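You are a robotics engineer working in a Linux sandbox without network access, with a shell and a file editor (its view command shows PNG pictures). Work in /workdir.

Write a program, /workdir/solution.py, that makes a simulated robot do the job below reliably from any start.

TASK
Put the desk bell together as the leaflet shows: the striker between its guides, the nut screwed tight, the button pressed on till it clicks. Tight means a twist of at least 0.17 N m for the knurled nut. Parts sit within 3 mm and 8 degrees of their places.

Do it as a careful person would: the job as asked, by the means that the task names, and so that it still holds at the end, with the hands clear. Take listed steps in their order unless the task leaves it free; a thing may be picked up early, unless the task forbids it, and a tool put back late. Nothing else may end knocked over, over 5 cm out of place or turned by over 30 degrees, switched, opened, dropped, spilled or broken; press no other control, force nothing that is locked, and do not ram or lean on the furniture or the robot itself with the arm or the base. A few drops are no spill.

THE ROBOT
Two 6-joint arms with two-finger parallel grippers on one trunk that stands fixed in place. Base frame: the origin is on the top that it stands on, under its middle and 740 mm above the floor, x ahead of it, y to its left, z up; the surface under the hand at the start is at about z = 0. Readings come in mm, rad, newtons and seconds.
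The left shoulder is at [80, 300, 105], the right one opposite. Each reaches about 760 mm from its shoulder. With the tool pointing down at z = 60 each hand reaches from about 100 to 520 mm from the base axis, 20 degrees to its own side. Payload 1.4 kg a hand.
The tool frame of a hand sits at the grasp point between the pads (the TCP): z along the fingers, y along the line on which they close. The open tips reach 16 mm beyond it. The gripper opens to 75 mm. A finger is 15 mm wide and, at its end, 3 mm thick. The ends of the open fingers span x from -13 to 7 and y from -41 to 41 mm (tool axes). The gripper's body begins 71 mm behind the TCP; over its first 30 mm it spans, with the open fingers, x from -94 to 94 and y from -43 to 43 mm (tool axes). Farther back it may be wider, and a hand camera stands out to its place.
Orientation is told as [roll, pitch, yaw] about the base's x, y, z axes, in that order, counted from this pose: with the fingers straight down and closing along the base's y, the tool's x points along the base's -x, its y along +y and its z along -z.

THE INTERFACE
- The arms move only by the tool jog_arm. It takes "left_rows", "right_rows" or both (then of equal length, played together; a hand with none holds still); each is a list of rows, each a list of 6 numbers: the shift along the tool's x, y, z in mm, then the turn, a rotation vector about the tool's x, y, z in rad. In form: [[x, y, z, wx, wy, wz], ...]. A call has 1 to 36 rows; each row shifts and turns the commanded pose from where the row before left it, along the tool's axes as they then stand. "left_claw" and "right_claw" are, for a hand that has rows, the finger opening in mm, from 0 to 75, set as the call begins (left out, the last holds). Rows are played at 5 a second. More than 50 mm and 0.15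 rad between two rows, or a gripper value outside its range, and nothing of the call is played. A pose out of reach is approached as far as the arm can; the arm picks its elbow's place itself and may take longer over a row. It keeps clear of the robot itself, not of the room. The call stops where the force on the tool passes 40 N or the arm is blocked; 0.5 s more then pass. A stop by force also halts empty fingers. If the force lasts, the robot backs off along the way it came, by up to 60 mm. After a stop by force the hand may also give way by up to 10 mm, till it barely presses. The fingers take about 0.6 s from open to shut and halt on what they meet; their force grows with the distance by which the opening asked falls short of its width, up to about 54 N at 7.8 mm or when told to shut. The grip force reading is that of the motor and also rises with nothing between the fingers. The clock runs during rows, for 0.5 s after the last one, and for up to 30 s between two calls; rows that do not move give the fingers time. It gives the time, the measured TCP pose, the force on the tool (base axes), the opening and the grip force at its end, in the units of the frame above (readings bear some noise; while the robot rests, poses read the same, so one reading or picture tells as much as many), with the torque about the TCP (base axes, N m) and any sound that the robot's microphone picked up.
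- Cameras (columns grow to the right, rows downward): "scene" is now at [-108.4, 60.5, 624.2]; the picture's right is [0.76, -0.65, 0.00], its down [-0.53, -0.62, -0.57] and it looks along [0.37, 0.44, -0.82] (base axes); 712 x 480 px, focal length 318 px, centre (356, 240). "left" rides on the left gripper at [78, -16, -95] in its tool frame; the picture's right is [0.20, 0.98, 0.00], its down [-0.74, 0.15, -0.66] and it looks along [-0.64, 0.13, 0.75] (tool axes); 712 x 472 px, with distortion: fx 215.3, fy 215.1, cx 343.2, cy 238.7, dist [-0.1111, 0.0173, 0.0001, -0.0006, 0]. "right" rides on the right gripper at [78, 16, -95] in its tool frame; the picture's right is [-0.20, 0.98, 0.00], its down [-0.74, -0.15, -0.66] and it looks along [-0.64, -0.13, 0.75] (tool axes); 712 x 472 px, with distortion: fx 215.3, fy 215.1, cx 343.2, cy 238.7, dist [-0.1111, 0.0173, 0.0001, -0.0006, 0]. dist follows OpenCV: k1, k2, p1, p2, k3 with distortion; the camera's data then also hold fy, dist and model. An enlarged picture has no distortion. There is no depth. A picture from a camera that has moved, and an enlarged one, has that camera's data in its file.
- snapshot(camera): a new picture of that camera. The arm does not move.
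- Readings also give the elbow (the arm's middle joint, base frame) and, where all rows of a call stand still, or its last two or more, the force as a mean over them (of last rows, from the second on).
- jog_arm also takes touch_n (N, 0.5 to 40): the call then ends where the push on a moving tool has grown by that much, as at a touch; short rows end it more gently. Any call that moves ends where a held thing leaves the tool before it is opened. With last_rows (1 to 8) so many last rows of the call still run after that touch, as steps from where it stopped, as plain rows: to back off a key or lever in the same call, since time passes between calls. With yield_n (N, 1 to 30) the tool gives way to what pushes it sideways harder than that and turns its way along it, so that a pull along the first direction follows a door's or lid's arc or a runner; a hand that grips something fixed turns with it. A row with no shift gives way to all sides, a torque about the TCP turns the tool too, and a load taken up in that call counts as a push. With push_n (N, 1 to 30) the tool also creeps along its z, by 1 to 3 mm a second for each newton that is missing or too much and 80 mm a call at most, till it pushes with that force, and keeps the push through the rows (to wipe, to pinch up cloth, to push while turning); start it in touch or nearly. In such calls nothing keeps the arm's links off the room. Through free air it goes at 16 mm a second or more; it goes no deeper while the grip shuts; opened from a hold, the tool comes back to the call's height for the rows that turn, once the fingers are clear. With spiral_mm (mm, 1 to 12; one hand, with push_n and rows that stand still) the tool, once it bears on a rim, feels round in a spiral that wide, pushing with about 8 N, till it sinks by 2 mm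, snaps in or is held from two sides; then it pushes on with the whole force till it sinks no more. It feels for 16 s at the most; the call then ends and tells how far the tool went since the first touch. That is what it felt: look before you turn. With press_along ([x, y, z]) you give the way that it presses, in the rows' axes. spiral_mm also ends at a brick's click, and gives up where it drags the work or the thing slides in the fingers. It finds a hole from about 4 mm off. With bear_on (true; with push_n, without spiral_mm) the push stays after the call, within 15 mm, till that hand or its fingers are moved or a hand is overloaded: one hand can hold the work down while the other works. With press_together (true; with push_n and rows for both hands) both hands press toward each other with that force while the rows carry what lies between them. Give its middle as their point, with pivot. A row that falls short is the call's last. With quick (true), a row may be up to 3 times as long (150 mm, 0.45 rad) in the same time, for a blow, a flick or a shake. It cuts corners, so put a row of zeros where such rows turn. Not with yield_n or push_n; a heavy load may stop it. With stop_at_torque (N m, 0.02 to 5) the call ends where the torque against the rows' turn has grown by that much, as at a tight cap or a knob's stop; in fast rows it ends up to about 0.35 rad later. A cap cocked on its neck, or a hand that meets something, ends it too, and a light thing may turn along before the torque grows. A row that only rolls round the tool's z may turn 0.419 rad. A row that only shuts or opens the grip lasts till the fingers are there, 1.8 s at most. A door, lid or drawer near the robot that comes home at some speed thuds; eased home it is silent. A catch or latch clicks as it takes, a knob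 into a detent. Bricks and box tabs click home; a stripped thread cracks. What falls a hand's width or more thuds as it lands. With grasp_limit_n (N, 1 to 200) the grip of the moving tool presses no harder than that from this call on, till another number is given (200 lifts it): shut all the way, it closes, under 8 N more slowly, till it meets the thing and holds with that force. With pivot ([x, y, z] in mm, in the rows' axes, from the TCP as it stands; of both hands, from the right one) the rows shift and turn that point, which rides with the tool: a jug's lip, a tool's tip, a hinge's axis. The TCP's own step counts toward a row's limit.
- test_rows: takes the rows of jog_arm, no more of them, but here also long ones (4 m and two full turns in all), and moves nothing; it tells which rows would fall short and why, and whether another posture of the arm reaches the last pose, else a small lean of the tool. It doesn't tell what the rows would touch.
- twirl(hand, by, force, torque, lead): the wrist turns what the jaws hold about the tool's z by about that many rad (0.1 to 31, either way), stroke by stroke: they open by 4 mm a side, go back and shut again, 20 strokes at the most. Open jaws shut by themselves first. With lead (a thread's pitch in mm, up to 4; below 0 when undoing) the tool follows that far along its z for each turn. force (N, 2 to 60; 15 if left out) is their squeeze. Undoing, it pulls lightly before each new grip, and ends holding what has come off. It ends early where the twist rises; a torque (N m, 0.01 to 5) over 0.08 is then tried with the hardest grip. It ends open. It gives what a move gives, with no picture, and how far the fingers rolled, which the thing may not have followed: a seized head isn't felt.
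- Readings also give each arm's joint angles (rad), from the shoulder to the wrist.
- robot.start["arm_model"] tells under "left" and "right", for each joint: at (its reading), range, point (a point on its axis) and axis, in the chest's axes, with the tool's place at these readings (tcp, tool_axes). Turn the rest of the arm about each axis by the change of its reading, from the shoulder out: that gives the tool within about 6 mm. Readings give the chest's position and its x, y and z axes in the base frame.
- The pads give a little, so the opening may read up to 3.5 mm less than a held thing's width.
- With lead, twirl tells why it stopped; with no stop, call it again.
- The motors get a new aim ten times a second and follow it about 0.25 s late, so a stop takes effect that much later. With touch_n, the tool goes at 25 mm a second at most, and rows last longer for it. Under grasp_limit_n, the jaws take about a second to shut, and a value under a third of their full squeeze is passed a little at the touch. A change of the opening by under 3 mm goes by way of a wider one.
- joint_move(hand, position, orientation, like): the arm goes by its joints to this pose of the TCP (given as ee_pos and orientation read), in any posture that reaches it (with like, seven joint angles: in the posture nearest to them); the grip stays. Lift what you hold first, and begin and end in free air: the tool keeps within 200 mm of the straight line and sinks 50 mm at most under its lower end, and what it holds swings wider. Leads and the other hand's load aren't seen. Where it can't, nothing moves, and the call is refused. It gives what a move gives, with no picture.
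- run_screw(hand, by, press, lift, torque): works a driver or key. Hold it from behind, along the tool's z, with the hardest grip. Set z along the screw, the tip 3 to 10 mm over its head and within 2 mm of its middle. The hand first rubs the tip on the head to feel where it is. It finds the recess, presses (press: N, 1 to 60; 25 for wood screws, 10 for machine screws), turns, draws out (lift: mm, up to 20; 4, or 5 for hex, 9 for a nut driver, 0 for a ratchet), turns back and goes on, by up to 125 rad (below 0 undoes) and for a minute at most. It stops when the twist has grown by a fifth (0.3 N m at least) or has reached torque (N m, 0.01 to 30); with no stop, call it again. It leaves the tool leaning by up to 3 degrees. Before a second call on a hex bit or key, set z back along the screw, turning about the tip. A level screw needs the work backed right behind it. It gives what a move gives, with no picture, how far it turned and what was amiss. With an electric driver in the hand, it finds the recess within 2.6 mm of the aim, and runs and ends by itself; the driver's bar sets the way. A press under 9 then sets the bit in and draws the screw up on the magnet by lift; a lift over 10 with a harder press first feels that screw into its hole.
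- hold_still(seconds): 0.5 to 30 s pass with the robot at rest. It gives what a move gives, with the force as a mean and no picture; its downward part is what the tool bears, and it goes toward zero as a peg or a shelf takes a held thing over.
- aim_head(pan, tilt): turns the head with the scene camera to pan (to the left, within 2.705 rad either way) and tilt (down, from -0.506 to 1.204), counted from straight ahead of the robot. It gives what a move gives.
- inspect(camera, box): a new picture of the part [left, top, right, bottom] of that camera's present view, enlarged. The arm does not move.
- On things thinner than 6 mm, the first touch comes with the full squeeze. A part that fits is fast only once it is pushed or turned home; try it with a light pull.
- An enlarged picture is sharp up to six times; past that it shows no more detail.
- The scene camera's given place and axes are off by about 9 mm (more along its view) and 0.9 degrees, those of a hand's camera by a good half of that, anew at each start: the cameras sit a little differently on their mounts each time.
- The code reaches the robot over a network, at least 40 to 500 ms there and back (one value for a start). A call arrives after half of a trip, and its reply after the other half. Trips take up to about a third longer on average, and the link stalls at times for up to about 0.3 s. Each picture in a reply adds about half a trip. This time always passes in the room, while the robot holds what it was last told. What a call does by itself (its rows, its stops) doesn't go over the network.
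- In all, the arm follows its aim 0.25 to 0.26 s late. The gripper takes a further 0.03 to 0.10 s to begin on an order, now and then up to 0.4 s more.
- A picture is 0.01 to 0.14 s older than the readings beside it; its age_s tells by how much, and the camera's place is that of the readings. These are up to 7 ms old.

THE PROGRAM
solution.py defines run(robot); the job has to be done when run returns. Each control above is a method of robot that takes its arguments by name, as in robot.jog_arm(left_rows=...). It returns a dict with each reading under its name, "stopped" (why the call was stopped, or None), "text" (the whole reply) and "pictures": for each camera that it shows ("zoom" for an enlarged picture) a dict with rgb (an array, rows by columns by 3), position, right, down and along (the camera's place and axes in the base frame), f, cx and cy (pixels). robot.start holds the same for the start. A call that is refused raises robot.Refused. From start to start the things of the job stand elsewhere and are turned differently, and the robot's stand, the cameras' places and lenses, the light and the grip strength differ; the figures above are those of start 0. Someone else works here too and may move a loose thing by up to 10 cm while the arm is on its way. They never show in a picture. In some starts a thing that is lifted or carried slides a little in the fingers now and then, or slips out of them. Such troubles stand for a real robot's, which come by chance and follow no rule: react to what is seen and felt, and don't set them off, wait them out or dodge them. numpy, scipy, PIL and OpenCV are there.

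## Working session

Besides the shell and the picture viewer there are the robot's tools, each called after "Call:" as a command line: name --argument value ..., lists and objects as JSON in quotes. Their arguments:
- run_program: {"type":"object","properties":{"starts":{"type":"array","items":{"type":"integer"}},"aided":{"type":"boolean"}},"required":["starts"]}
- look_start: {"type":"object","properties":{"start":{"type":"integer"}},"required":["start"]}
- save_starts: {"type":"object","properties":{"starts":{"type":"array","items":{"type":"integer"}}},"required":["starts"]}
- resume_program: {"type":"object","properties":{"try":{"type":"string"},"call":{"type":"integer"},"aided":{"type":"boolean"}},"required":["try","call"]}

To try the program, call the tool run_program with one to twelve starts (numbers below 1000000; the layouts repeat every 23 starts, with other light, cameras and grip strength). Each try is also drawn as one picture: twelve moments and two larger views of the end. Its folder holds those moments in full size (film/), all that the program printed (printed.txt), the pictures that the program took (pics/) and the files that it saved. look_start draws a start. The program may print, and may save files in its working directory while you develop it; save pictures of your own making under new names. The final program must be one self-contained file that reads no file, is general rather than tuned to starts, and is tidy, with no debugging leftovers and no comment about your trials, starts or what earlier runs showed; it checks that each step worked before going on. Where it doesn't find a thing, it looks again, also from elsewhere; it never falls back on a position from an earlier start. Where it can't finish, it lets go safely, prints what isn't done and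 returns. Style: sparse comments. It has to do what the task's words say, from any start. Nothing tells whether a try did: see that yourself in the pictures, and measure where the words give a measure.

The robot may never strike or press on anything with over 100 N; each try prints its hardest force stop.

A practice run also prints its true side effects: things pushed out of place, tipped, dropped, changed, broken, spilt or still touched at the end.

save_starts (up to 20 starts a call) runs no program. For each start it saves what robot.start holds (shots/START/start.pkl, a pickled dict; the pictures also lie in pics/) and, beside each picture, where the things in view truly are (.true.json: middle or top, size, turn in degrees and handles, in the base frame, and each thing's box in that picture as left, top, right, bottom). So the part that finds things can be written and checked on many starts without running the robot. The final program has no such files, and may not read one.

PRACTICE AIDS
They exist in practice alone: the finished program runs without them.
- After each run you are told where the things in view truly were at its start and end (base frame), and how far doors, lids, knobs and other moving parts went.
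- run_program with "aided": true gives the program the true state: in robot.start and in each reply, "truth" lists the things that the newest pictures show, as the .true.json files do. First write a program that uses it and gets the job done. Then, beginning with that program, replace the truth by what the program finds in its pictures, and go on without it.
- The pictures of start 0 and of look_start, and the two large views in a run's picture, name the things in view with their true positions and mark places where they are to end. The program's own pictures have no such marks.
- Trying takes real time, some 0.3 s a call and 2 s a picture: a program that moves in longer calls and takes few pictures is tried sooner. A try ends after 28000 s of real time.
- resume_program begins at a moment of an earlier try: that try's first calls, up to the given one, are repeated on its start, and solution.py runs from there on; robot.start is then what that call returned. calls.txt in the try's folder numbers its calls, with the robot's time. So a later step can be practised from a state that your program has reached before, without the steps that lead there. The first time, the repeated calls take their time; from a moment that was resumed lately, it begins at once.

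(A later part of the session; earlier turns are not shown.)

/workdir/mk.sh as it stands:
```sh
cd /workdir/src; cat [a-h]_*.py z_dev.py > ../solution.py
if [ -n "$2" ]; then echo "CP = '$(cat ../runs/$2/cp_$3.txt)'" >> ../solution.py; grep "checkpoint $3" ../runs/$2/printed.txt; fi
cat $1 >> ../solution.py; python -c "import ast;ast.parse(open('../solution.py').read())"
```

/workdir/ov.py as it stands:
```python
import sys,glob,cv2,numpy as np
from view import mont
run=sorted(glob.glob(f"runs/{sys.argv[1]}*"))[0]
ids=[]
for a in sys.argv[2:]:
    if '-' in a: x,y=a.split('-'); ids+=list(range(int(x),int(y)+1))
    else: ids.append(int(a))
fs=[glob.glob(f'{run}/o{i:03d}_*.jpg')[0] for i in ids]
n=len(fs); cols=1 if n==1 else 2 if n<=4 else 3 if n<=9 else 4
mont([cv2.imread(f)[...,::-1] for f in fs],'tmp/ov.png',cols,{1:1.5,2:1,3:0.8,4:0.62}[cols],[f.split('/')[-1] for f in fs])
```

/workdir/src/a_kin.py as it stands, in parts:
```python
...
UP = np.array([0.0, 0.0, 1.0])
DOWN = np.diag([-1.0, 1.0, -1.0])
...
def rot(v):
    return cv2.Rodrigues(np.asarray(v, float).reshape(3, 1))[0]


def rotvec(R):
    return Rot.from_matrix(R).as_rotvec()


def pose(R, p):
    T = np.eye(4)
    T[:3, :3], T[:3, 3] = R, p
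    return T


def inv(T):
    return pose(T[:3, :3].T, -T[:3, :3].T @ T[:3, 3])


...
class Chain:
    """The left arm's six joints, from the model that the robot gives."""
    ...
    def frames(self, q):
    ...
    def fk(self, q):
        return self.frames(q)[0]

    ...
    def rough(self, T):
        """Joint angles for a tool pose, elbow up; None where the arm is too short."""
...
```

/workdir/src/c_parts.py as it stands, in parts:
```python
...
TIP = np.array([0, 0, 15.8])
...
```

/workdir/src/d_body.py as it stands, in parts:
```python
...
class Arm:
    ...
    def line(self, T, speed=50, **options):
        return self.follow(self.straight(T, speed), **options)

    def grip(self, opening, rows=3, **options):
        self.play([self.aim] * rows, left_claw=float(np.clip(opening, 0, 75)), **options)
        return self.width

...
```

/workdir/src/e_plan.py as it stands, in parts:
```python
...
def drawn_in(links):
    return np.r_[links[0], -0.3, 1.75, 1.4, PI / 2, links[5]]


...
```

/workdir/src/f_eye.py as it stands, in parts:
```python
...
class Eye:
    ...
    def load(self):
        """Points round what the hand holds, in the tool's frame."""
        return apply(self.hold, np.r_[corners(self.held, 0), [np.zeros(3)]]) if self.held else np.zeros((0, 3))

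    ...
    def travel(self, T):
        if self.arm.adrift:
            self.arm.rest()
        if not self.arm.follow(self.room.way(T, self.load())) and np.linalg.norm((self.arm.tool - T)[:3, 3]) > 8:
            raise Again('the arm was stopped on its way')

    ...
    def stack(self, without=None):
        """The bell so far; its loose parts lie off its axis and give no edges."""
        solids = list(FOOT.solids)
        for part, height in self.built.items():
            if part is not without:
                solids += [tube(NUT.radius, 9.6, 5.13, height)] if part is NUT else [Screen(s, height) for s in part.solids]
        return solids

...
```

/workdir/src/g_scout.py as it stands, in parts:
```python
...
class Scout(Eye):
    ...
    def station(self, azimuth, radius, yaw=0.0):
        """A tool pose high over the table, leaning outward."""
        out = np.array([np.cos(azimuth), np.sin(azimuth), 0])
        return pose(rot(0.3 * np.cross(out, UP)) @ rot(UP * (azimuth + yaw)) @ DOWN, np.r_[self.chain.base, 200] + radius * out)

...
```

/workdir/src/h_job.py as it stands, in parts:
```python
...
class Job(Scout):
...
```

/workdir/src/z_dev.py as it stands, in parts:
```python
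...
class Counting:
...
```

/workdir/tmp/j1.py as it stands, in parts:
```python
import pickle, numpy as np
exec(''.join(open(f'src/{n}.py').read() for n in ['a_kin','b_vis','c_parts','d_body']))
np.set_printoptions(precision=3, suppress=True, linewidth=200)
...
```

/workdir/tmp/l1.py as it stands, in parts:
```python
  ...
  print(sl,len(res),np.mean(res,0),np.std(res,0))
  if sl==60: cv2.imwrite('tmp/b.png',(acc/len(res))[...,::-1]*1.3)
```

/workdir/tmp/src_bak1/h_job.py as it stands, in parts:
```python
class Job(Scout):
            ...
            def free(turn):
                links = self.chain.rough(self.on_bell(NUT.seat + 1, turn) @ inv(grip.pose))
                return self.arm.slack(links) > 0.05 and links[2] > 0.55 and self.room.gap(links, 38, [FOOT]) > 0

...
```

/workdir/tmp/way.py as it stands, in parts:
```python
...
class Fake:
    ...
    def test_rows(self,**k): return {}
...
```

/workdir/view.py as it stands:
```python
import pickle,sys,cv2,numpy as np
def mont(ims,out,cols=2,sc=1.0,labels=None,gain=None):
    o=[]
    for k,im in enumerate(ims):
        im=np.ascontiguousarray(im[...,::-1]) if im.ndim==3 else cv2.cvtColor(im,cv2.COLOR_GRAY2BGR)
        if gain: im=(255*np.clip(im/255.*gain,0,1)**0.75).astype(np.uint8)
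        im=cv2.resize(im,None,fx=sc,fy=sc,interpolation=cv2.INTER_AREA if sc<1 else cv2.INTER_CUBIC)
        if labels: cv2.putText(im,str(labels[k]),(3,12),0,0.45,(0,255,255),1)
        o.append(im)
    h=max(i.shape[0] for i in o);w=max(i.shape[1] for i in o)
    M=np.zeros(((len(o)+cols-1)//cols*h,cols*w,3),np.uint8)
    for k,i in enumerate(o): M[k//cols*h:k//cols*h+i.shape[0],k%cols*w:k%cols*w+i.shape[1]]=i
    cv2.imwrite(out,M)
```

View /workdir/runs/048_start14/film.png

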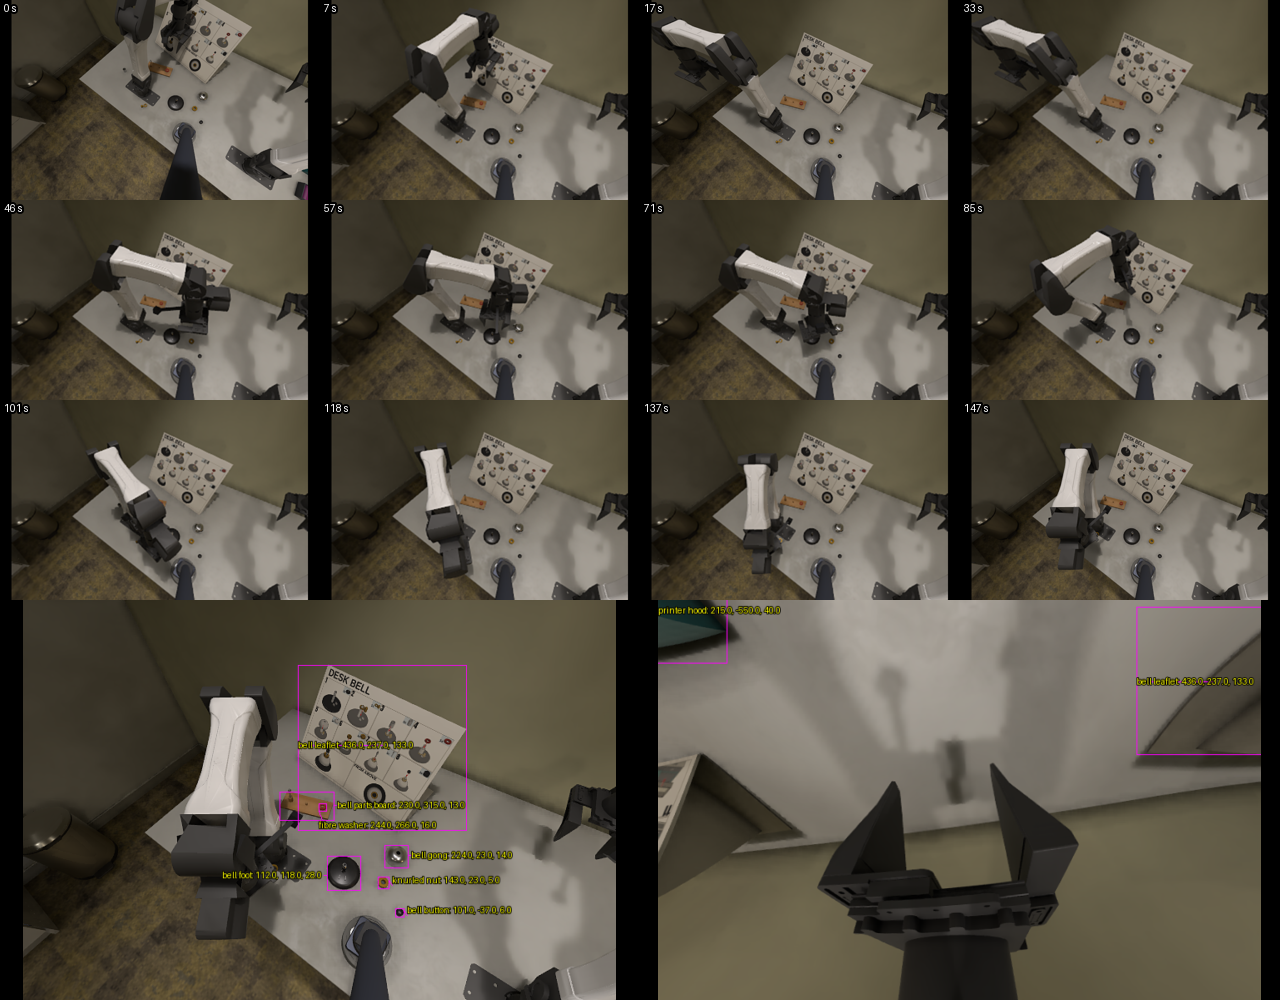

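```bash
cd /workdir && cat tab.py | head -30; ./py tab.py | head -30 | cut -c1-220; ./py ov.py 048_start14 14 15 16 17
```

```text
import json,pickle,glob
import numpy as np
for s in list(range(26))+[46,47]:
    T={}
    for c in ['scene','left','right']:
        for t in json.load(open(f'shots/{s}/pics/000_{c}.true.json'))['things']: T[t['name']]=t
    st=pickle.load(open(f'shots/{s}/start.pkl','rb'))
    print(s,'L',st['left_ee_pos'],st['left_orientation'],'R',st['right_ee_pos'],st['right_orientation'],'head',st['head pan, tilt'],st['pictures']['scene']['position'],st['pictures']['scene']['f'], st['arm_model']['left']['point'][0], st['arm_model']['right']['point'][0])
    print('    ',' | '.join(f"{n.split()[-1]} {[int(x) for x in t['centre']]} {int(t['yaw'])} t{t['tilt']}" for n,t in T.items()))
    print('    ',' | '.join(f"{n.split()[-1]} {[int(x) for x in t['size']]}" for n,t in T.items()))
0 L [399.8, 292.2, 129.2] [-0.019, -0.003, 0.005] R [304.9, -248.0, 301.9] [0.347, -0.997, -0.19] head [0.866, 0.958] [-108.4   60.5  624.2] 317.7 [60.0, 300.0, -40.9] [60.0, -300.0, -40.9]
     foot [376, 316, 28] -31 t0 | striker [333, 417, 8] 178 t0 | spacer [422, 439, 11] 176 t0 | washer [515, 464, 16] -131 t0 | gong [199, 180, 14] 120 t0 | plunger [581, 539, 36] -131 t2 | nut [257, 392, 5] -163 t0 | bu
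     foot [84, 84, 55] | striker [33, 17, 15] | spacer [17, 16, 22] | washer [22, 21, 4] | gong [58, 58, 28] | plunger [9, 9, 55] | nut [25, 24, 10] | button [16, 16, 12] | leaflet [420, 193, 265] | board [150, 60, 26]
1 L [186.9, 628.2, 112.1] [-0.007, 0.009, 0.023] R [304.1, -247.6, 303.2] [0.353, -0.997, -0.195] head [0.817, 0.998] [-107.4   55.9  621.1] 270.7 [60.0, 300.0, -40.9] [60.0, -300.0, -40.9]
     foot [280, 373, 28] -81 t0 | striker [419, 412, 8] 60 t0 | spacer [530, 391, 11] -171 t0 | gong [242, 221, 14] 153 t0 | plunger [578, 538, 36] -152 t2 | nut [311, 278, 5] -50 t0 | button [144, 317, 6] -152 t0 | boar
     foot [84, 84, 55] | striker [33, 17, 15] | spacer [17, 16, 22] | gong [58, 58, 28] | plunger [9, 9, 55] | nut [25, 24, 10] | button [16, 16, 12] | board [150, 60, 26]
2 L [157.2, 537.9, 132.3] [-0.012, 0.019, 0.014] R [303.2, -248.6, 303.3] [0.347, -1.0, -0.192] head [0.874, 0.918] [-107.2   63.   627.5] 354.4 [60.0, 300.0, -40.9] [60.0, -300.0, -40.9]
     foot [413, 333, 28] 160 t0 | striker [418, 502, 8] -34 t0 | spacer [273, 352, 11] 157 t0 | washer [490, 439, 16] -155 t0 | gong [307, 270, 14] -77 t0 | plunger [581, 480, 36] -155 t2 | nut [230, 397, 5] -108 t0 | bu
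     foot [84, 84, 55] | striker [33, 17, 15] | spacer [17, 16, 22] | washer [22, 21, 4] | gong [58, 58, 28] | plunger [9, 9, 55] | nut [25, 24, 10] | button [16, 16, 12] | board [150, 60, 26]
3 L [187.1, 626.2, 106.5] [-0.015, 0.009, 0.021] R [302.9, -243.6, 301.8] [0.373, -0.988, -0.192] head [1.007, 0.911] [-115.8   69.9  628. ] 344.3 [60.0, 300.0, -40.9] [60.0, -300.0, -40.9]
     foot [350, 391, 28] -56 t0 | striker [315, 533, 8] -163 t0 | spacer [429, 475, 11] 80 t0 | washer [512, 432, 16] -124 t0 | gong [239, 451, 14] 44 t0 | plunger [568, 514, 36] -124 t2 | nut [269, 256, 5] -170 t0 | but
     foot [84, 84, 55] | striker [33, 17, 15] | spacer [17, 16, 22] | washer [22, 21, 4] | gong [58, 58, 28] | plunger [9, 9, 55] | nut [25, 24, 10] | button [16, 16, 12] | board [150, 60, 26]
4 L [400.4, 291.8, 125.3] [-0.021, -0.005, 0.007] R [304.3, -248.1, 301.9] [0.345, -0.995, -0.19] head [0.391, 1.005] [-89.6  29.  620.5] 273.2 [60.0, 300.0, -40.9] [60.0, -300.0, -40.9]
     foot [406, 314, 28] 146 t0 | striker [445, 419, 8] -57 t0 | spacer [330, 610, 11] 2 t0 | gong [266, 244, 14] -13 t0 | nut [224, 367, 5] 73 t0 | button [109, 219, 6] 23 t0 | leaflet [631, 203, 133] -133 t0 | board [5
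     foot [84, 84, 55] | striker [33, 17, 15] | spacer [17, 16, 22] | gong [58, 58, 28] | nut [25, 24, 10] | button [16, 16, 12] | leaflet [420, 193, 265] | board [150, 60, 26]
5 L [157.6, 536.3, 138.0] [-0.016, 0.016, 0.017] R [303.9, -248.1, 302.7] [0.351, -0.995, -0.197] head [0.291, 1.04] [-89.6  21.2 617.9] 352.2 [60.0, 300.0, -40.9] [60.0, -300.0, -40.9]
     foot [257, 363, 28] -12 t0 | striker [418, 524, 8] 160 t0 | spacer [468, 331, 11] -111 t0 | washer [541, 447, 16] -112 t0 | gong [394, 283, 14] -27 t0 | plunger [578, 539, 36] -112 t2 | nut [209, 231, 5] -144 t0 | b
     foot [84, 84, 55] | striker [33, 17, 15] | spacer [17, 16, 22] | washer [22, 21, 4] | gong [58, 58, 28] | plunger [9, 9, 55] | nut [25, 24, 10] | button [16, 16, 12] | board [150, 60, 26]
6 L [398.4, 291.9, 135.9] [-0.021, 0.002, 0.007] R [303.7, -247.7, 302.3] [0.353, -0.991, -0.195] head [0.63, 0.96] [-95.8  46.8 624.2] 364.3 [60.0, 300.0, -40.9] [60.0, -300.0, -40.9]
     foot [262, 364, 28] 149 t0 | striker [441, 408, 8] 125 t0 | spacer [336, 428, 11] -52 t0 | washer [478, 504, 16] -102 t0 | gong [416, 307, 14] 150 t0 | plunger [500, 601, 36] -102 t2 | nut [300, 237, 5] -137 t0 | bu
     foot [84, 84, 55] | striker [33, 17, 15] | spacer [17, 16, 22] | washer [22, 21, 4] | gong [58, 58, 28] | plunger [9, 9, 55] | nut [25, 24, 10] | button [16, 16, 12] | leaflet [420, 193, 265] | board [150, 60, 26]
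7 L [398.3, 291.7, 131.2] [-0.024, 0.003, 0.004] R [302.7, -243.6, 302.5] [0.375, -0.991, -0.192] head [0.637, 1.026] [-100.1   44.4  618.9] 340.8 [60.0, 300.0, -40.9] [60.0, -300.0, -40.9]
     foot [290, 346, 28] -85 t0 | striker [271, 460, 8] 160 t0 | spacer [484, 540, 11] -20 t0 | washer [441, 347, 16] -118 t0 | gong [238, 207, 14] 8 t0 | plunger [488, 434, 36] -118 t2 | nut [171, 108, 5] -104 t0 | butt
     foot [84, 84, 55] | striker [33, 17, 15] | spacer [17, 16, 22] | washer [22, 21, 4] | gong [58, 58, 28] | plunger [9, 9, 55] | nut [25, 24, 10] | button [16, 16, 12] | board [150, 60, 26] | leaflet [420, 193, 265]
8 L [399.5, 292.5, 130.5] [-0.017, 0.0, 0.005] R [302.4, -243.8, 303.4] [0.377, -0.993, -0.196] head [0.923, 1.014] [-114.5   60.2  619.9] 271.7 [60.0, 300.0, -40.9] [60.0, -300.0, -40.9]
     foot [221, 127, 28] 98 t0 | striker [299, 369, 8] 177 t0 | spacer [363, 449, 11] -25 t0 | washer [310, 279, 16] -153 t0 | gong [148, 241, 14] 55 t0 | plunger [398, 325, 36] -153 t2 | nut [115, 70, 5] 23 t0 | button 
     foot [84, 84, 55] | striker [33, 17, 15] | spacer [17, 16, 22] | washer [22, 21, 4] | gong [58, 58, 28] | plunger [9, 9, 55] | nut [25, 24, 10] | button [16, 16, 12] | board [150, 60, 26] | leaflet [420, 193, 265]
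9 L [399.9, 291.8, 128.4] [-0.021, -0.002, 0.007] R [297.1, -248.1, 283.1] [0.344, -0.914, -0.206] head [0.178, 0.997] [-84.4  13.6 621.2] 325.9 [60.0, 300.0, -40.9] [60.0, -300.0, -40.9]
     foot [200, 138, 28] 132 t0 | spacer [318, 335, 11] -152 t0 | washer [384, 278, 16] -132 t0 | gong [287, 236, 14] -117 t0 | plunger [450, 352, 36] -132 t2 | nut [147, 216, 5] -34 t0 | button [107, 28, 6] 168 t0 | boa
     foot [84, 84, 55] | spacer [17, 16, 22] | washer [22, 21, 4] | gong [58, 58, 28] | plunger [9, 9, 55] | nut [25, 24, 10] | button [16, 16, 12] | board [150, 60, 26] | leaflet [420, 193, 265]Traceback (most recent call last):
  File "/workdir/tab.py", line 9, in <module>
    print('    ',' | '.join(f"{n.split()[-1]} {[int(x) for x in t['centre']]} {int(t['yaw'])} t{t['tilt']}" for n,t in T.items()))
    ~~~~~^^^^^^^^^^^^^^^^^^^^^^^^^^^^^^^^^^^^^^^^^^^^^^^^^^^^^^^^^^^^^^^^^^^^^^^^^^^^^^^^^^^^^^^^^^^^^^^^^^^^^^^^^^^^^^^^^^^^^^^^^
BrokenPipeError: [Errno 32] Broken pipe
```

```bash
cd /workdir && cat > tmp/lay.py <<'E'
import json, glob, numpy as np
for s in range(23):
    T={}
    for s2 in (s,s+23,s+46):
      for f in glob.glob(f'shots/{s2}/pics/*.true.json'):
        for t in json.load(open(f))['things']: T[t['name']]=t
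    out=[]
    for n,t in T.items():
        if ('bell' in n or 'nut' in n or 'washer' in n) and not('leaflet' in n or 'board' in n):
            d=np.array(t['centre'])[:2]-[60,300]
            out.append((np.hypot(*d),n.split()[-1],np.degrees(np.arctan2(d[1],d[0]))))
    out.sort()
    print(s,len(out),' '.join(f'{n}:{r:.0f}/{a:.0f}' for r,n,a in out if r<150 or r>500 or n=='foot'))
E
./py tmp/lay.py
```

```text
0 8 button:95/-2 foot:316/3 plunger:573/25
1 8 button:86/11 foot:232/18 plunger:570/25
2 8 button:89/-40 foot:355/5 plunger:551/19
3 8 foot:304/17 plunger:551/23
4 6 button:95/-59 foot:346/2
5 8 button:85/24 foot:207/18 washer:503/17 plunger:570/25
6 8 button:134/-46 foot:212/18 plunger:533/34
7 8 foot:235/11
8 8 button:85/-143 gong:106/-34 foot:236/-47
9 7 nut:121/-44 foot:214/-49
10 8 spacer:112/-45 striker:113/8 button:139/-105 foot:216/-36
11 6 button:148/-44 foot:363/5
12 8 nut:138/-49 foot:273/-35 spacer:544/16
13 8 button:137/-18 foot:227/42 plunger:525/39
14 8 striker:84/-135 foot:189/-74
15 8 foot:286/-8
16 7 button:89/-48 foot:363/-2
17 7 foot:312/14
18 8 nut:107/-56 striker:114/-5 foot:232/-15
19 8 button:110/55 foot:333/10 washer:501/11 plunger:589/16
20 6 foot:226/-19
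21 8 button:135/-3 foot:253/-7 plunger:531/22
22 6 foot:498/42
```

View /workdir/tmp/ov.png

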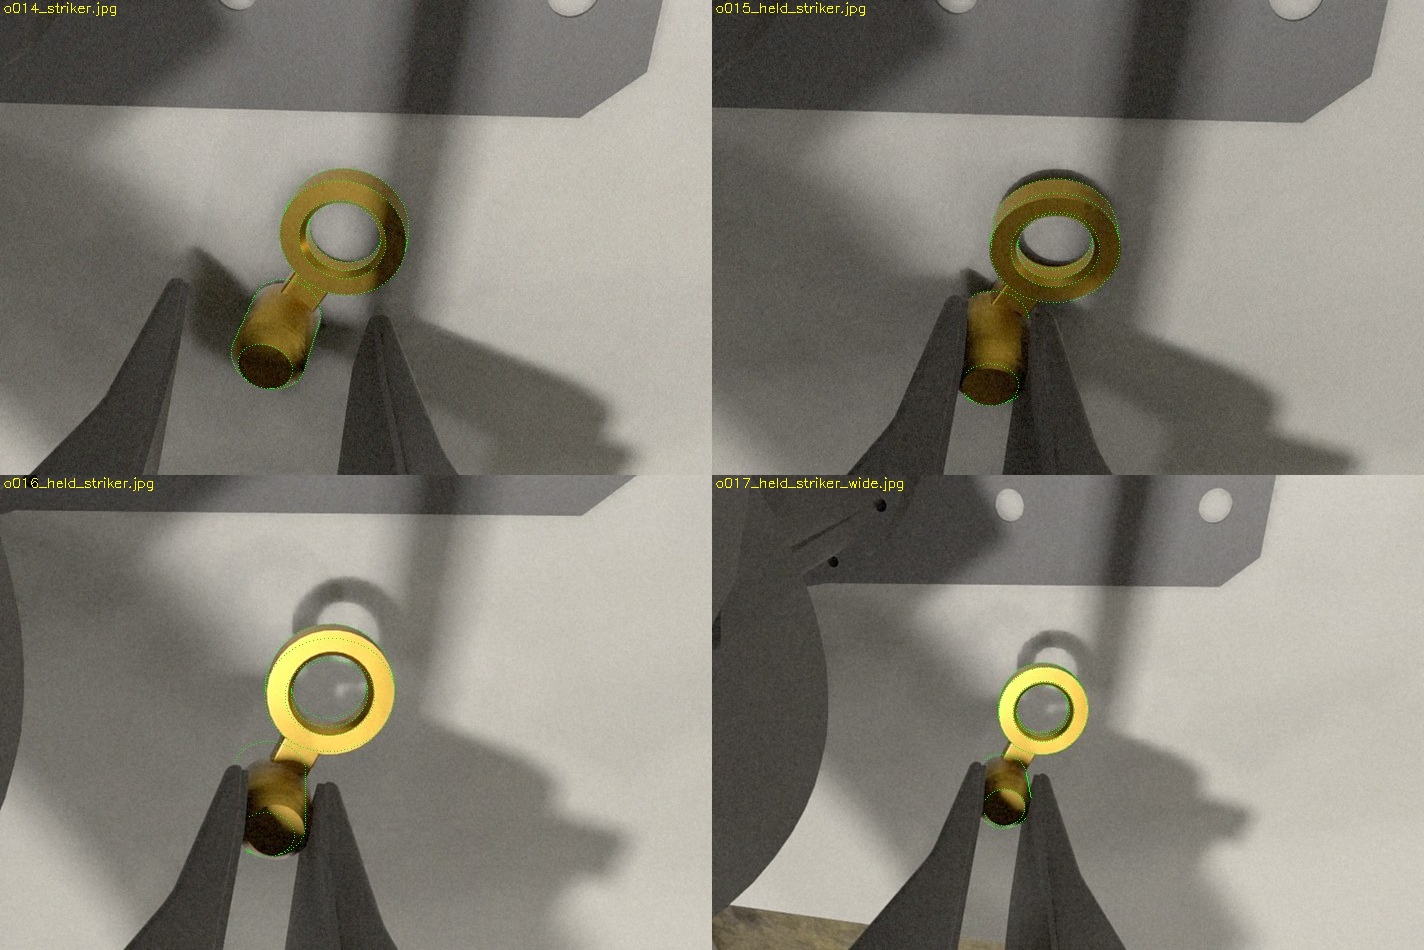

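```bash
cd /workdir && cat > src/t12.py <<'E'
def run(robot):
    job = Job(Counting(robot))
    arm, chain = job.arm, job.chain
    job.travel(job.station(0.0, 230))
    rng = np.random.default_rng(5); out = []
    for k in range(900):
        if k % 300 == 0: arm.grip([27, 74, 45][k // 300], 4)
        az = rng.choice([-0.8, 0.0, 0.6, -1.5, -2.3, 1.4]) + rng.uniform(-0.3, 0.3)
        z, lean, yaw, roll = rng.choice([0, 0, 15, 30, 50, 80, 120]) + rng.uniform(0, 8), rng.uniform(-0.35, 0.8), rng.uniform(-2, 2), rng.uniform(-0.35, 0.35) * (k % 2)
        o = np.array([np.cos(az), np.sin(az), 0])
        R = rot(-lean * np.cross(o, UP)) @ rot(o * roll) @ rot(UP * (az + yaw)) @ DOWN
        poses = [pose(R, np.r_[chain.base, z] + r * o - R @ TIP) for r in np.linspace(205, 40, 34)]
        qs = [chain.rough(T) for T in poses]
        ok = [q is not None and (q > chain.lo + 0.01).all() and (q < chain.hi - 0.01).all() for q in qs]
        n = (ok + [False]).index(False)
        if n < 6: continue
        poses = [chain.fk(arm.aim), chain.fk(drawn_in((arm.aim + qs[0]) / 2)), chain.fk(drawn_in(qs[0]))] + poses[:n]
        rows = [np.r_[D[:3, 3], rotvec(D[:3, :3])].tolist() for D in (inv(A) @ B for A, B in zip(poses, poses[1:]))]
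        try: r = robot.test_rows(left_rows=rows)
        except robot.Refused as e:
            print(e); continue
        out.append(dict(az=az, z=z, lean=lean, yaw=yaw, roll=roll, width=arm.width, q=np.array(qs[:n]), short=r.get('left hand would fall short', ''), text=r['text']))
    pickle.dump((out, chain.__dict__), open('log.pkl', 'wb'))
    for o in out[:6]: print(len(o['q']), o['short'])
E
sh mk.sh t12.py
```

```text
(no output)
```

Call:
run_program --starts '[7]' --aided true

```text
start 7: the program ran to its end; ended at 58 s after 729 calls; force stops 0; side effects: none; picture: runs/049_start7/film.png
truly, at the start (base frame, mm): bell foot middle [290.0, 346.0, 28.0], turned -85.0 degrees; bell striker middle [271.0, 460.0, 8.0], turned 160.0 degrees; bell spacer middle [484.0, 540.0, 11.0], turned -20.0 degrees; fibre washer middle [441.0, 347.0, 16.0], turned -118.0 degrees; bell gong middle [238.0, 207.0, 14.0], turned 8.0 degrees; bell plunger middle [488.0, 434.0, 36.0], turned -118.0 degrees; knurled nut middle [171.0, 108.0, 5.0], turned -104.0 degrees; bell button middle [162.0, 189.0, 6.0], turned -135.0 degrees; bell parts board middle [464.0, 391.0, 13.0], turned -118.0 degrees; bell leaflet middle [490.0, 101.0, 133.0], turned -125.0 degrees
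truly, at the end (base frame, mm): bell foot middle [290.0, 346.0, 28.0], turned -85.0 degrees; bell striker middle [271.0, 460.0, 8.0], turned 160.0 degrees; bell spacer middle [484.0, 540.0, 11.0], turned -20.0 degrees; fibre washer middle [441.0, 347.0, 16.0], turned -118.0 degrees; bell gong middle [238.0, 207.0, 14.0], turned 8.0 degrees; knurled nut middle [171.0, 108.0, 5.0], turned -104.0 degrees; bell button middle [162.0, 189.0, 6.0], turned -135.0 degrees; bell parts board middle [464.0, 391.0, 13.0], turned -118.0 degrees; bell leaflet middle [490.0, 101.0, 133.0], turned -125.0 degrees
26 row 26, 27, 28 (row 26: the arm would meet the robot's body; short by 4.0 mm and 0.0 rad; no clear posture reaches the last pose from here)
34 row 31, 32, 33, 34, 35, 36 (row 31: the arm would meet the robot's body; short by 4.0 mm and 0.0 rad; no clear posture reaches the last pose from here)
34 row 19, 20, 21, 22, 23, 24, 25, 26, 27, 28, 29, 30, 31, 32, 33, 34, 35, 36 (row 19: the arm would meet the robot's body; short by 5.0 mm and 0.0 rad; no clear posture reaches the last pose from here)
34 row 27, 28, 29, 30, 31, 32, 33, 34, 35, 36 (row 27: the arm would meet the robot's body; short by 5.0 mm and 0.0 rad; no clear posture reaches the last pose from here)
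34 row 18, 19, 20, 21, 22, 23, 24, 25, 26, 27, 28, 29, 30, 31, 32, 33, 34, 35, 36 (row 18: the arm would meet the robot's body; short by 7.0 mm and 0.0 rad; no clear posture reaches the last pose from here)
34 row 3, 4, 5, 6, 7, 8, 9, 10, 11, 12, 13, 14, 15, 16, 17, 18, 19, 20, 21, 22, 23, 24, 25, 26, 27, 28, 29, 30, 31, 32, 33, 34, 35, 36 (row 3: the arm would meet the robot's body; short by 168.0 mm and 0.803 rad; no clear posture reaches the last pose from here)
```

```bash
cd /workdir && cat > tmp/b1.py <<'E'
import pickle, numpy as np, re, collections
exec(''.join(open(f'src/{n}.py').read() for n in ['a_kin','b_vis','c_parts']))
np.set_printoptions(precision=2, suppress=True, linewidth=200)
out,cd=pickle.load(open('runs/049_start7/log.pkl','rb'))
ch=Chain.__new__(Chain); ch.__dict__=cd
print(len(out), collections.Counter(re.sub(r'[\d.]+','',o['short'].split('(')[-1]) for o in out))
D=[]; free=[]
for o in out:
    m=re.search(r'\(row (\d+): the arm would meet.*short by ([\d.]+) mm and ([\d.]+)',o['short'])
    if not m:
        if not o['short']: free.append(o)
        continue
    row,by=int(m[1]),float(m[2])
    if row<=3 or by>12: continue
    i=row-3
    s=i-by/5.0
    q=o['q'][int(s)]+(o['q'][min(int(s)+1,len(o['q'])-1)]-o['q'][int(s)])*(s-int(s))
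    D.append((q,o['width'],o['az'],o['z'],o['lean'],o['yaw'],o['roll'],205-5*s,by))
print(len(D),len(free),collections.Counter(d[-1] for d in D))
pickle.dump((D,free,cd),open('tmp/bound.pkl','wb'))
import cv2
im=np.full((900,1500,3),255,np.uint8)
for k,(name,f,lo,hi) in enumerate([('lean',lambda d:d[4],-.4,.85),('yaw',lambda d:d[5],-2.1,2.1),('z',lambda d:d[3],0,130),('az',lambda d:d[2],-2.7,1.8),('roll',lambda d:d[6],-.4,.4),('w',lambda d:d[1],20,80)]):
    x0,y0=500*(k%3),450*(k//3)
    cv2.putText(im,name,(x0+10,y0+20),0,.6,(0,0,0))
    for r in (50,85,100,150,200): cv2.line(im,(x0,int(y0+440-2.5*(r-40))),(x0+490,int(y0+440-2.5*(r-40))),(200,200,200)); cv2.putText(im,str(r),(x0,int(y0+440-2.5*(r-40))),0,.4,(0,0,0))
    for d in D:
        c=cv2.applyColorMap(np.uint8([[np.clip(d[3]/130*255 if name!='z' else (d[4]+.35)/1.15*255,0,255)]]),cv2.COLORMAP_JET)[0,0]
        cv2.circle(im,(int(x0+20+460*(f(d)-lo)/(hi-lo)),int(y0+440-2.5*(d[7]-40))),2,c.tolist(),-1)
cv2.imwrite('tmp/b.png',im)
E
./py tmp/b1.py
```

```text
723 Counter({"row : the arm would meet the robot's body; short by  mm and  rad; no clear posture reaches the last pose from here)": 645, '': 58, "row : the arm would meet the robot's body; short by  mm and  rad; no clear posture reaches the last pose from here; it does with the tool turned by [-, , ] rad about the base axes)": 4, "row : the arm would meet the robot's body; short by  mm and  rad; no clear posture reaches the last pose from here; it does with the tool turned by [, , -] rad about the base axes)": 4, "row : the arm would meet the robot's body; short by  mm and  rad; another posture of the arm reaches the last pose)": 3, "row : the arm would meet the robot's body; short by  mm and  rad; no clear posture reaches the last pose from here; it does with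 the tool turned by [-, , -] rad about the base axes)": 3, "row : the arm would meet the robot's body; short by  mm and  rad; no clear posture reaches the last pose from here; it does with the tool turned by [, , ] rad about the base axes)": 3, "row : the arm would meet the robot's body; short by  mm and  rad; no clear posture reaches the last pose from here; it does with the tool turned by [, -, ] rad about the base axes)": 2, "row : the arm would meet the robot's body; short by  mm and  rad; no clear posture reaches the last pose from here; it does with the tool turned by [-, -, -] rad about the base axes)": 1})
599 58 Counter({4.0: 126, 5.0: 120, 6.0: 116, 7.0: 113, 3.0: 68, 8.0: 55, 9.0: 1})
```

View /workdir/tmp/b.png

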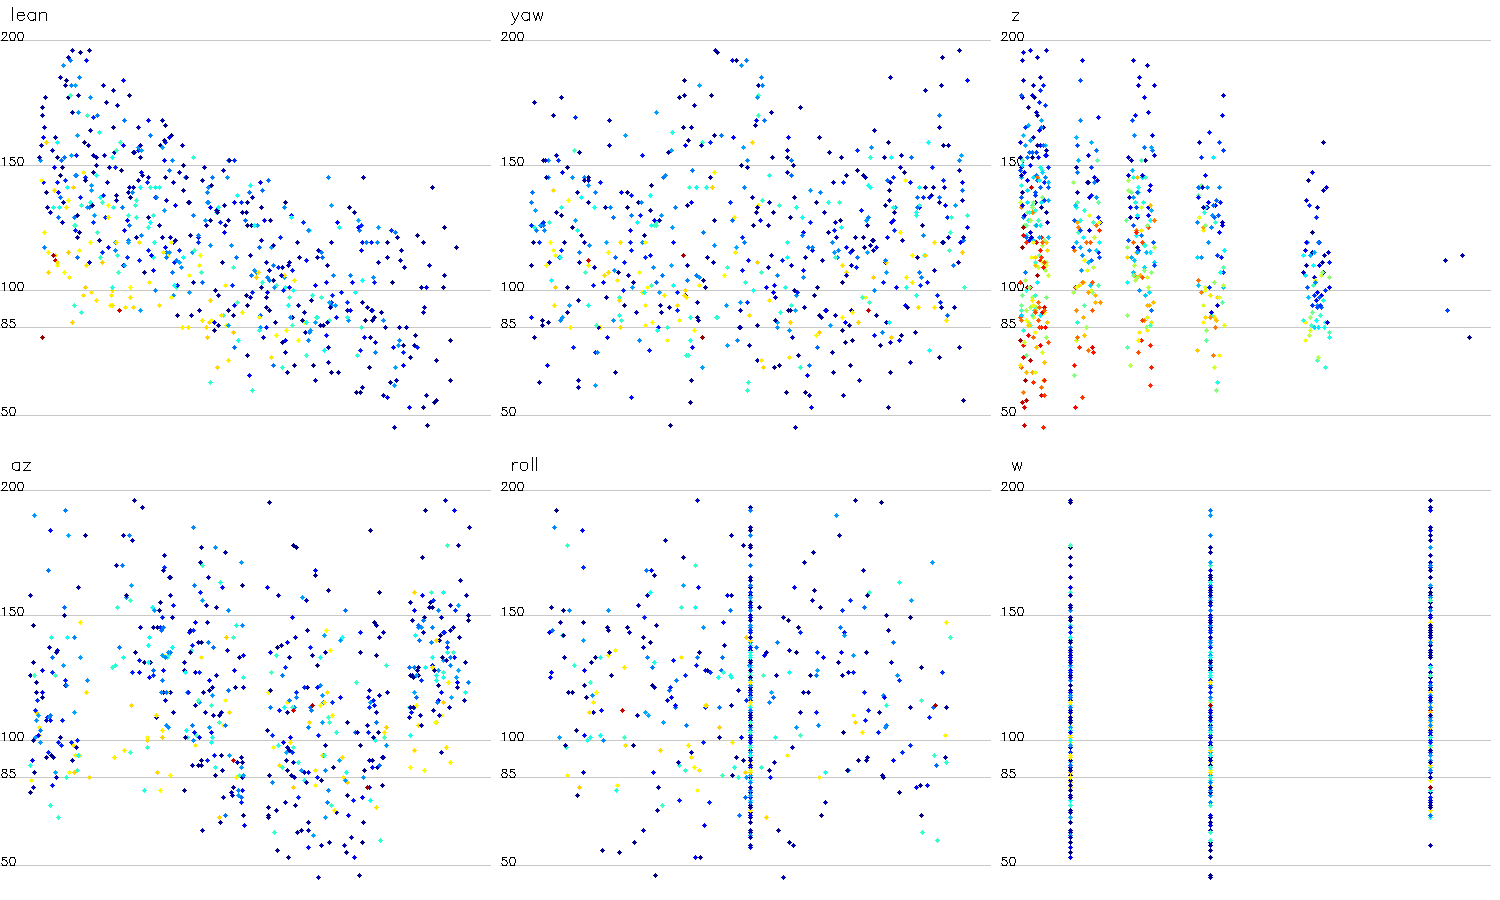

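```bash
cd /workdir && cat > tmp/b2.py <<'E'
import pickle, numpy as np, re, collections
from scipy.optimize import least_squares
exec(''.join(open(f'src/{n}.py').read() for n in ['a_kin','b_vis','c_parts']))
np.set_printoptions(precision=1, suppress=True, linewidth=200)
D,free,cd=pickle.load(open('tmp/bound.pkl','rb'))
ch=Chain.__new__(Chain); ch.__dict__=cd
F=[ch.frames(d[0]) for d in D]
T=np.array([f[0] for f in F]); AX=np.array([f[1] for f in F]); PT=np.array([f[2] for f in F]); W=np.array([d[1] for d in D])
print(PT[0], AX[0], D[0][0])
base=np.r_[ch.base,0]
def seg(P,a,b):
    d=b-a; s=np.clip(((P-a[:,None])*d[:,None]).sum(-1)/(d*d).sum(-1)[:,None],0,1)
    return np.linalg.norm(P-a[:,None]-s[...,None]*d[:,None],axis=-1)
def box(P,h):
    d=abs(P)-h; return np.linalg.norm(np.maximum(d,0),axis=-1)+np.minimum(d.max(-1),0)
fing0=np.array([(6,3,15),(-6,3,15),(7,10,-20),(-30,10,-15),(7,18,-52),(-58,10,-52)],float)
body0=np.array([(-94,40,-75),(-94,-40,-75),(-94,40,-101),(-94,-40,-101),(10,45,-75),(10,-45,-75),(98,6,-80),(98,-38,-80),(98,6,-115),(98,-38,-115),(45,-38,-74),(45,6,-74),(10,45,-101),(10,-45,-101)],float)
# plate(3), column radius, column top, motor r, motor half, arm r, arm half
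x0=np.r_[fing0.ravel(),body0.ravel(),50,115,20,50,60,50,15,40,1]
def unpack(x): return x[:fing0.size].reshape(-1,3),x[fing0.size:fing0.size+body0.size].reshape(-1,3),x[fing0.size+body0.size:]
def parts(x):
    f,b,o=unpack(x); n=len(T)
    fp=np.concatenate([f[None]*[1,s,1]+(W[:,None,None]/2*np.array([0,s,0])) for s in (1,-1)],1)
    P=np.concatenate([fp,np.tile(b,(n,1,1))],1)
    P=np.einsum('nij,nkj->nki',T[:,:3,:3],P)+T[:,None,:3,3]
    B=np.tile(base,(n,1)); sh=B+[0,0,105]+20*np.cross(AX[:,1],UP)*np.sign((np.cross(AX[:,1],UP)*(T[:,:3,3]-B)).sum(1))[:,None]
    el=PT[:,2]-AX[:,1]*((PT[:,2]-sh)*AX[:,1]).sum(1)[:,None]
    return np.stack([box(P-base,o[:3]-15)-15, seg(P,B,B+UP*o[4])-o[3], seg(P,sh-AX[:,1]*o[6],sh+AX[:,1]*o[6])-o[5], seg(P,sh,el)-o[7]],-1)
def res(x,k):
    d=parts(x).reshape(len(T),-1); m=d.min(1)
    return np.r_[m-np.log(np.exp(-k*(d-m[:,None])).sum(1))/k, 0.08*(x-x0)]
x=x0
for k in (0.3,0.6,1.5,4):
    x=least_squares(res,x,args=(k,),loss='soft_l1',f_scale=2,max_nfev=40).x
    d=parts(x); m=d.reshape(len(T),-1).min(1)
    print(k,np.percentile(m,[0,2,10,50,90,98,100]))
for a in unpack(x): print(a)
i=d.reshape(len(T),-1).argmin(1)
print(sorted(collections.Counter((int(a//4),int(a%4)) for a in i).items()))
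for j in np.argsort(-abs(m))[:12]: print(round(m[j],1),np.round(D[j][1:8],2).tolist(),divmod(int(i[j]),4))
pickle.dump(x,open('tmp/bx.pkl','wb'))
E
./py tmp/b2.py
```

```text
[[ 60.1 300.   64.1]
 [ 42.9 289.8 105. ]
 [196.5 381.3 299.3]
 [-17.4 254.  340. ]
 [-52.5 233.  266.7]
 [-18.9 252.6 230.7]] [[ 0.   0.  -1. ]
 [ 0.5 -0.9  0. ]
 [ 0.5 -0.9  0. ]
 [ 0.5 -0.9  0. ]
 [-0.9 -0.5  0. ]
 [ 0.   0.   1. ]] [ 2.6 -0.7  2.4  1.5  1.6 -1.3]
0.3 [-13.7  -6.2  -3.    1.2   6.    9.4  38. ]
0.6 [-13.5  -7.2  -3.8   0.2   5.    8.9  36.8]
1.5 [-13.3  -7.5  -4.    0.    4.7   8.6  36.2]
4 [-13.2  -7.4  -4.   -0.    4.4   8.4  36. ]
[[  4.1   4.5 -11.5]
 [ -3.    2.    7.5]
 [  2.6  16.7 -44.8]
 [-41.7  11.2 -27.5]
 [  1.1  22.6 -67.9]
 [-61.3  24.7 -59.6]]
[[ -92.4   42.8  -76.9]
 [ -88.3  -49.3  -75.8]
 [ -93.3   41.6 -100.5]
 [ -90.2  -46.2  -99.4]
 [ -19.7   42.3  -75.5]
 [ -17.6  -37.9  -69.3]
 [  79.8  -30.9 -104.6]
 [  82.3  -21.5  -74. ]
 [  87.9   -6.9 -105.3]
 [  96.   -16.8  -99.4]
 [  37.   -15.6  -77.1]
 [  25.6  -14.1  -84.4]
 [ -13.    42.2 -105.3]
 [  -1.6  -31.6 -102.8]]
[ 44.8 114.1  71.6  34.3  60.   54.5   0.   36.8   1. ]
[((0, 0), 25), ((0, 2), 16), ((1, 0), 68), ((1, 2), 2), ((2, 0), 21), ((2, 2), 20), ((3, 0), 20), ((3, 2), 7), ((4, 0), 4), ((4, 2), 39), ((5, 0), 3), ((5, 2), 4), ((6, 0), 25), ((6, 2), 18), ((7, 0), 51), ((7, 2), 4), ((8, 0), 11), ((8, 2), 31), ((9, 0), 13), ((9, 2), 6), ((10, 2), 19), ((11, 0), 3), ((11, 2), 9), ((12, 0), 1), ((16, 0), 1), ((16, 2), 8), ((17, 0), 1), ((17, 2), 4), ((18, 2), 12), ((19, 0), 5), ((19, 2), 66), ((19, 3), 11), ((20, 2), 16), ((20, 3), 2), ((21, 2), 24), ((21, 3), 15), ((22, 2), 2), ((24, 2), 8), ((25, 2), 4)]
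36.0 [26.6, -2.48, 0.84, 0.79, 1.04, -0.29, 117.0] (1, 0)
-13.2 [44.8, -1.08, 2.17, 0.75, -0.4, -0.0, 101.0] (7, 0)
12.5 [44.8, -1.27, 32.21, 0.54, -0.05, 0.0, 119.0] (7, 0)
-10.8 [73.6, 1.2, 34.52, 0.05, -1.84, -0.0, 145.0] (7, 0)
10.6 [73.6, -1.27, 34.15, 0.45, 0.25, 0.12, 106.0] (7, 0)
10.4 [73.6, -0.95, 15.55, 0.7, 1.34, -0.0, 101.0] (1, 0)
10.3 [44.8, -1.44, 50.51, 0.19, -0.91, -0.0, 138.0] (7, 0)
9.8 [44.8, 1.69, 33.03, 0.62, -0.42, -0.0, 123.0] (7, 0)
9.8 [44.8, -2.29, 21.26, 0.45, 1.71, 0.28, 98.0] (1, 0)
9.5 [73.6, 1.27, 50.68, 0.34, 0.48, -0.0, 129.0] (1, 0)
-9.4 [26.6, -1.22, 7.39, 0.45, -1.51, 0.09, 119.0] (7, 0)
9.0 [26.6, 1.57, 36.31, 0.57, -0.7, 0.0, 125.0] (7, 0)
```

```bash
cd /workdir && cat > tmp/b3.py <<'E'
exec(open('tmp/b2.py').read().split('fing0=')[0])
fing0=np.array([(6,3,15),(-6,3,15),(5,10,-20),(-35,10,-20),(3,20,-55),(-60,20,-58)],float)
body0=np.array([(-94,43,-76),(-94,-43,-76),(-94,43,-101),(-94,-43,-101),(80,-30,-105),(82,-21,-74),(96,-10,-102),(37,-16,-77)],float)
# half x, half y at z=20, taper, top, chamfer, motor r, motor half, arm r, rounding
x0=np.r_[fing0.ravel(),body0.ravel(),46,112,1.0,78,105,54,1,37,10,0.1]
def unpack(x): return x[:fing0.size].reshape(-1,3),x[fing0.size:fing0.size+body0.size].reshape(-1,3),x[fing0.size+body0.size:]
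def parts(x):
    f,b,o=unpack(x); n=len(T)
    fp=np.concatenate([f[None]*[1,s,1]+(W[:,None,None]/2*np.array([0,s,0])) for s in (1,-1)],1)
    P=np.concatenate([fp,np.tile(b,(n,1,1))],1)
    P=np.einsum('nij,nkj->nki',T[:,:3,:3],P)+T[:,None,:3,3]
    B=np.tile(base,(n,1)); sh=B+[0,0,105]+20*np.cross(AX[:,1],UP)*np.sign((np.cross(AX[:,1],UP)*(T[:,:3,3]-B)).sum(1))[:,None]
    el=PT[:,2]-AX[:,1]*((PT[:,2]-sh)*AX[:,1]).sum(1)[:,None]
    X=abs(P-base); z=P[...,2]
    dy=np.maximum(X[...,1]-o[1],(X[...,1]-o[1]+o[2]*(z-20))/np.hypot(1,o[2]))
    d=np.stack([X[...,0]-o[0],dy,z-o[3]],-1)+o[8]
    A=np.linalg.norm(np.maximum(d,0),axis=-1)+np.minimum(d.max(-1),0)-o[8]
    return np.stack([A, A+1, seg(P,sh-AX[:,1]*o[6],sh+AX[:,1]*o[6])-o[5], seg(P,sh,el)-o[7]],-1)
def res(x,k):
    d=parts(x).reshape(len(T),-1); m=d.min(1)
    return np.r_[m-np.log(np.exp(-k*(d-m[:,None])).sum(1))/k, 0.15*(x-x0)]
x=x0
for k in (0.6,1.5,4):
    x=least_squares(res,x,args=(k,),loss='soft_l1',f_scale=2,max_nfev=40,x_scale=np.r_[np.ones(len(x0)-8),.02,np.ones(7)]).x
    d=parts(x); m=d.reshape(len(T),-1).min(1)
    print(k,np.percentile(m,[0,2,10,50,90,98,100]))
for a in unpack(x): print(a)
i=d.reshape(len(T),-1).argmin(1)
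print(sorted(collections.Counter((int(a//4),int(a%4)) for a in i).items()))
for ob in (0,2,3): print(ob,np.percentile(m[i%4==ob],[2,10,50,90,98]))
for j in np.argsort(-abs(m))[:14]: print(round(m[j],1),np.round(D[j][1:8],2).tolist(),divmod(int(i[j]),4))
E
./py tmp/b3.py
```

```text
[[ 60.1 300.   64.1]
 [ 42.9 289.8 105. ]
 [196.5 381.3 299.3]
 [-17.4 254.  340. ]
 [-52.5 233.  266.7]
 [-18.9 252.6 230.7]] [[ 0.   0.  -1. ]
 [ 0.5 -0.9  0. ]
 [ 0.5 -0.9  0. ]
 [ 0.5 -0.9  0. ]
 [-0.9 -0.5  0. ]
 [ 0.   0.   1. ]] [ 2.6 -0.7  2.4  1.5  1.6 -1.3]
0.6 [-8.4 -7.  -3.8  0.4  5.3  9.8 30.9]
1.5 [-9.3 -7.2 -4.1 -0.   4.8  9.8 30.1]
4 [-9.6 -7.2 -4.2 -0.1  4.6  9.6 29.9]
[[ -9.4   2.1  -8.3]
 [ -8.2   3.    4.3]
 [  5.3   4.   -9.4]
 [-42.8  12.1 -33.1]
 [  2.7  21.4 -61.5]
 [-47.9  24.9 -73.6]]
[[ -99.1   38.3  -76.4]
 [ -92.9  -45.1  -75.8]
 [ -94.    43.  -101. ]
 [ -94.1  -42.9 -101. ]
 [  85.5  -27.6 -102.9]
 [  84.1  -20.6  -76.9]
 [  94.2  -10.2 -105. ]
 [  50.   -18.6  -79. ]]
[ 44.1 114.    0.   74.6 105.   55.4   0.   37.3 -13.4   0.1]
[((0, 0), 3), ((1, 0), 44), ((1, 2), 1), ((2, 0), 47), ((2, 2), 20), ((3, 0), 23), ((3, 2), 8), ((4, 0), 22), ((4, 2), 58), ((5, 0), 4), ((5, 2), 14), ((6, 0), 5), ((6, 2), 2), ((7, 0), 31), ((7, 2), 3), ((8, 0), 46), ((8, 2), 29), ((9, 0), 16), ((9, 2), 8), ((10, 0), 8), ((10, 2), 42), ((11, 0), 1), ((11, 2), 11), ((12, 0), 1), ((13, 0), 1), ((16, 2), 13), ((17, 0), 6), ((17, 2), 65), ((17, 3), 21), ((18, 2), 28), ((18, 3), 7), ((19, 0), 1), ((19, 2), 10)]
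0 [-8.6 -5.9 -0.1  5.6 13.3]
2 [-4.4 -3.   0.   3.7  8. ]
3 [-5.2 -3.9  0.1  4.4  5.4]
29.9 [26.6, -2.48, 0.84, 0.79, 1.04, -0.29, 117.0] (3, 0)
15.5 [44.8, -1.27, 32.21, 0.54, -0.05, 0.0, 119.0] (8, 0)
15.4 [26.6, 0.63, 19.27, -0.34, 1.47, 0.0, 143.0] (3, 0)
14.0 [44.8, 1.69, 33.03, 0.62, -0.42, -0.0, 123.0] (8, 0)
13.6 [73.6, -1.27, 34.15, 0.45, 0.25, 0.12, 106.0] (8, 0)
13.3 [26.6, 1.57, 36.31, 0.57, -0.7, 0.0, 125.0] (8, 0)
13.3 [73.6, -2.4, 17.07, -0.12, 1.99, -0.29, 184.0] (5, 0)
11.4 [26.6, 1.59, 37.98, 0.52, 1.06, -0.0, 128.0] (1, 0)
10.4 [73.6, -2.58, 16.04, 0.5, 0.69, 0.25, 92.0] (1, 0)
9.9 [26.6, -0.81, 30.91, -0.29, 1.53, -0.0, 137.0] (4, 2)
9.8 [26.6, -2.25, 19.68, -0.25, 0.77, 0.0, 124.0] (4, 2)
9.6 [73.6, -0.95, 15.55, 0.7, 1.34, -0.0, 101.0] (2, 0)
9.6 [44.8, -0.69, 32.06, 0.23, -0.8, 0.24, 106.0] (17, 2)
-9.6 [73.6, 1.58, 16.63, 0.15, 0.49, -0.0, 123.0] (2, 0)
```

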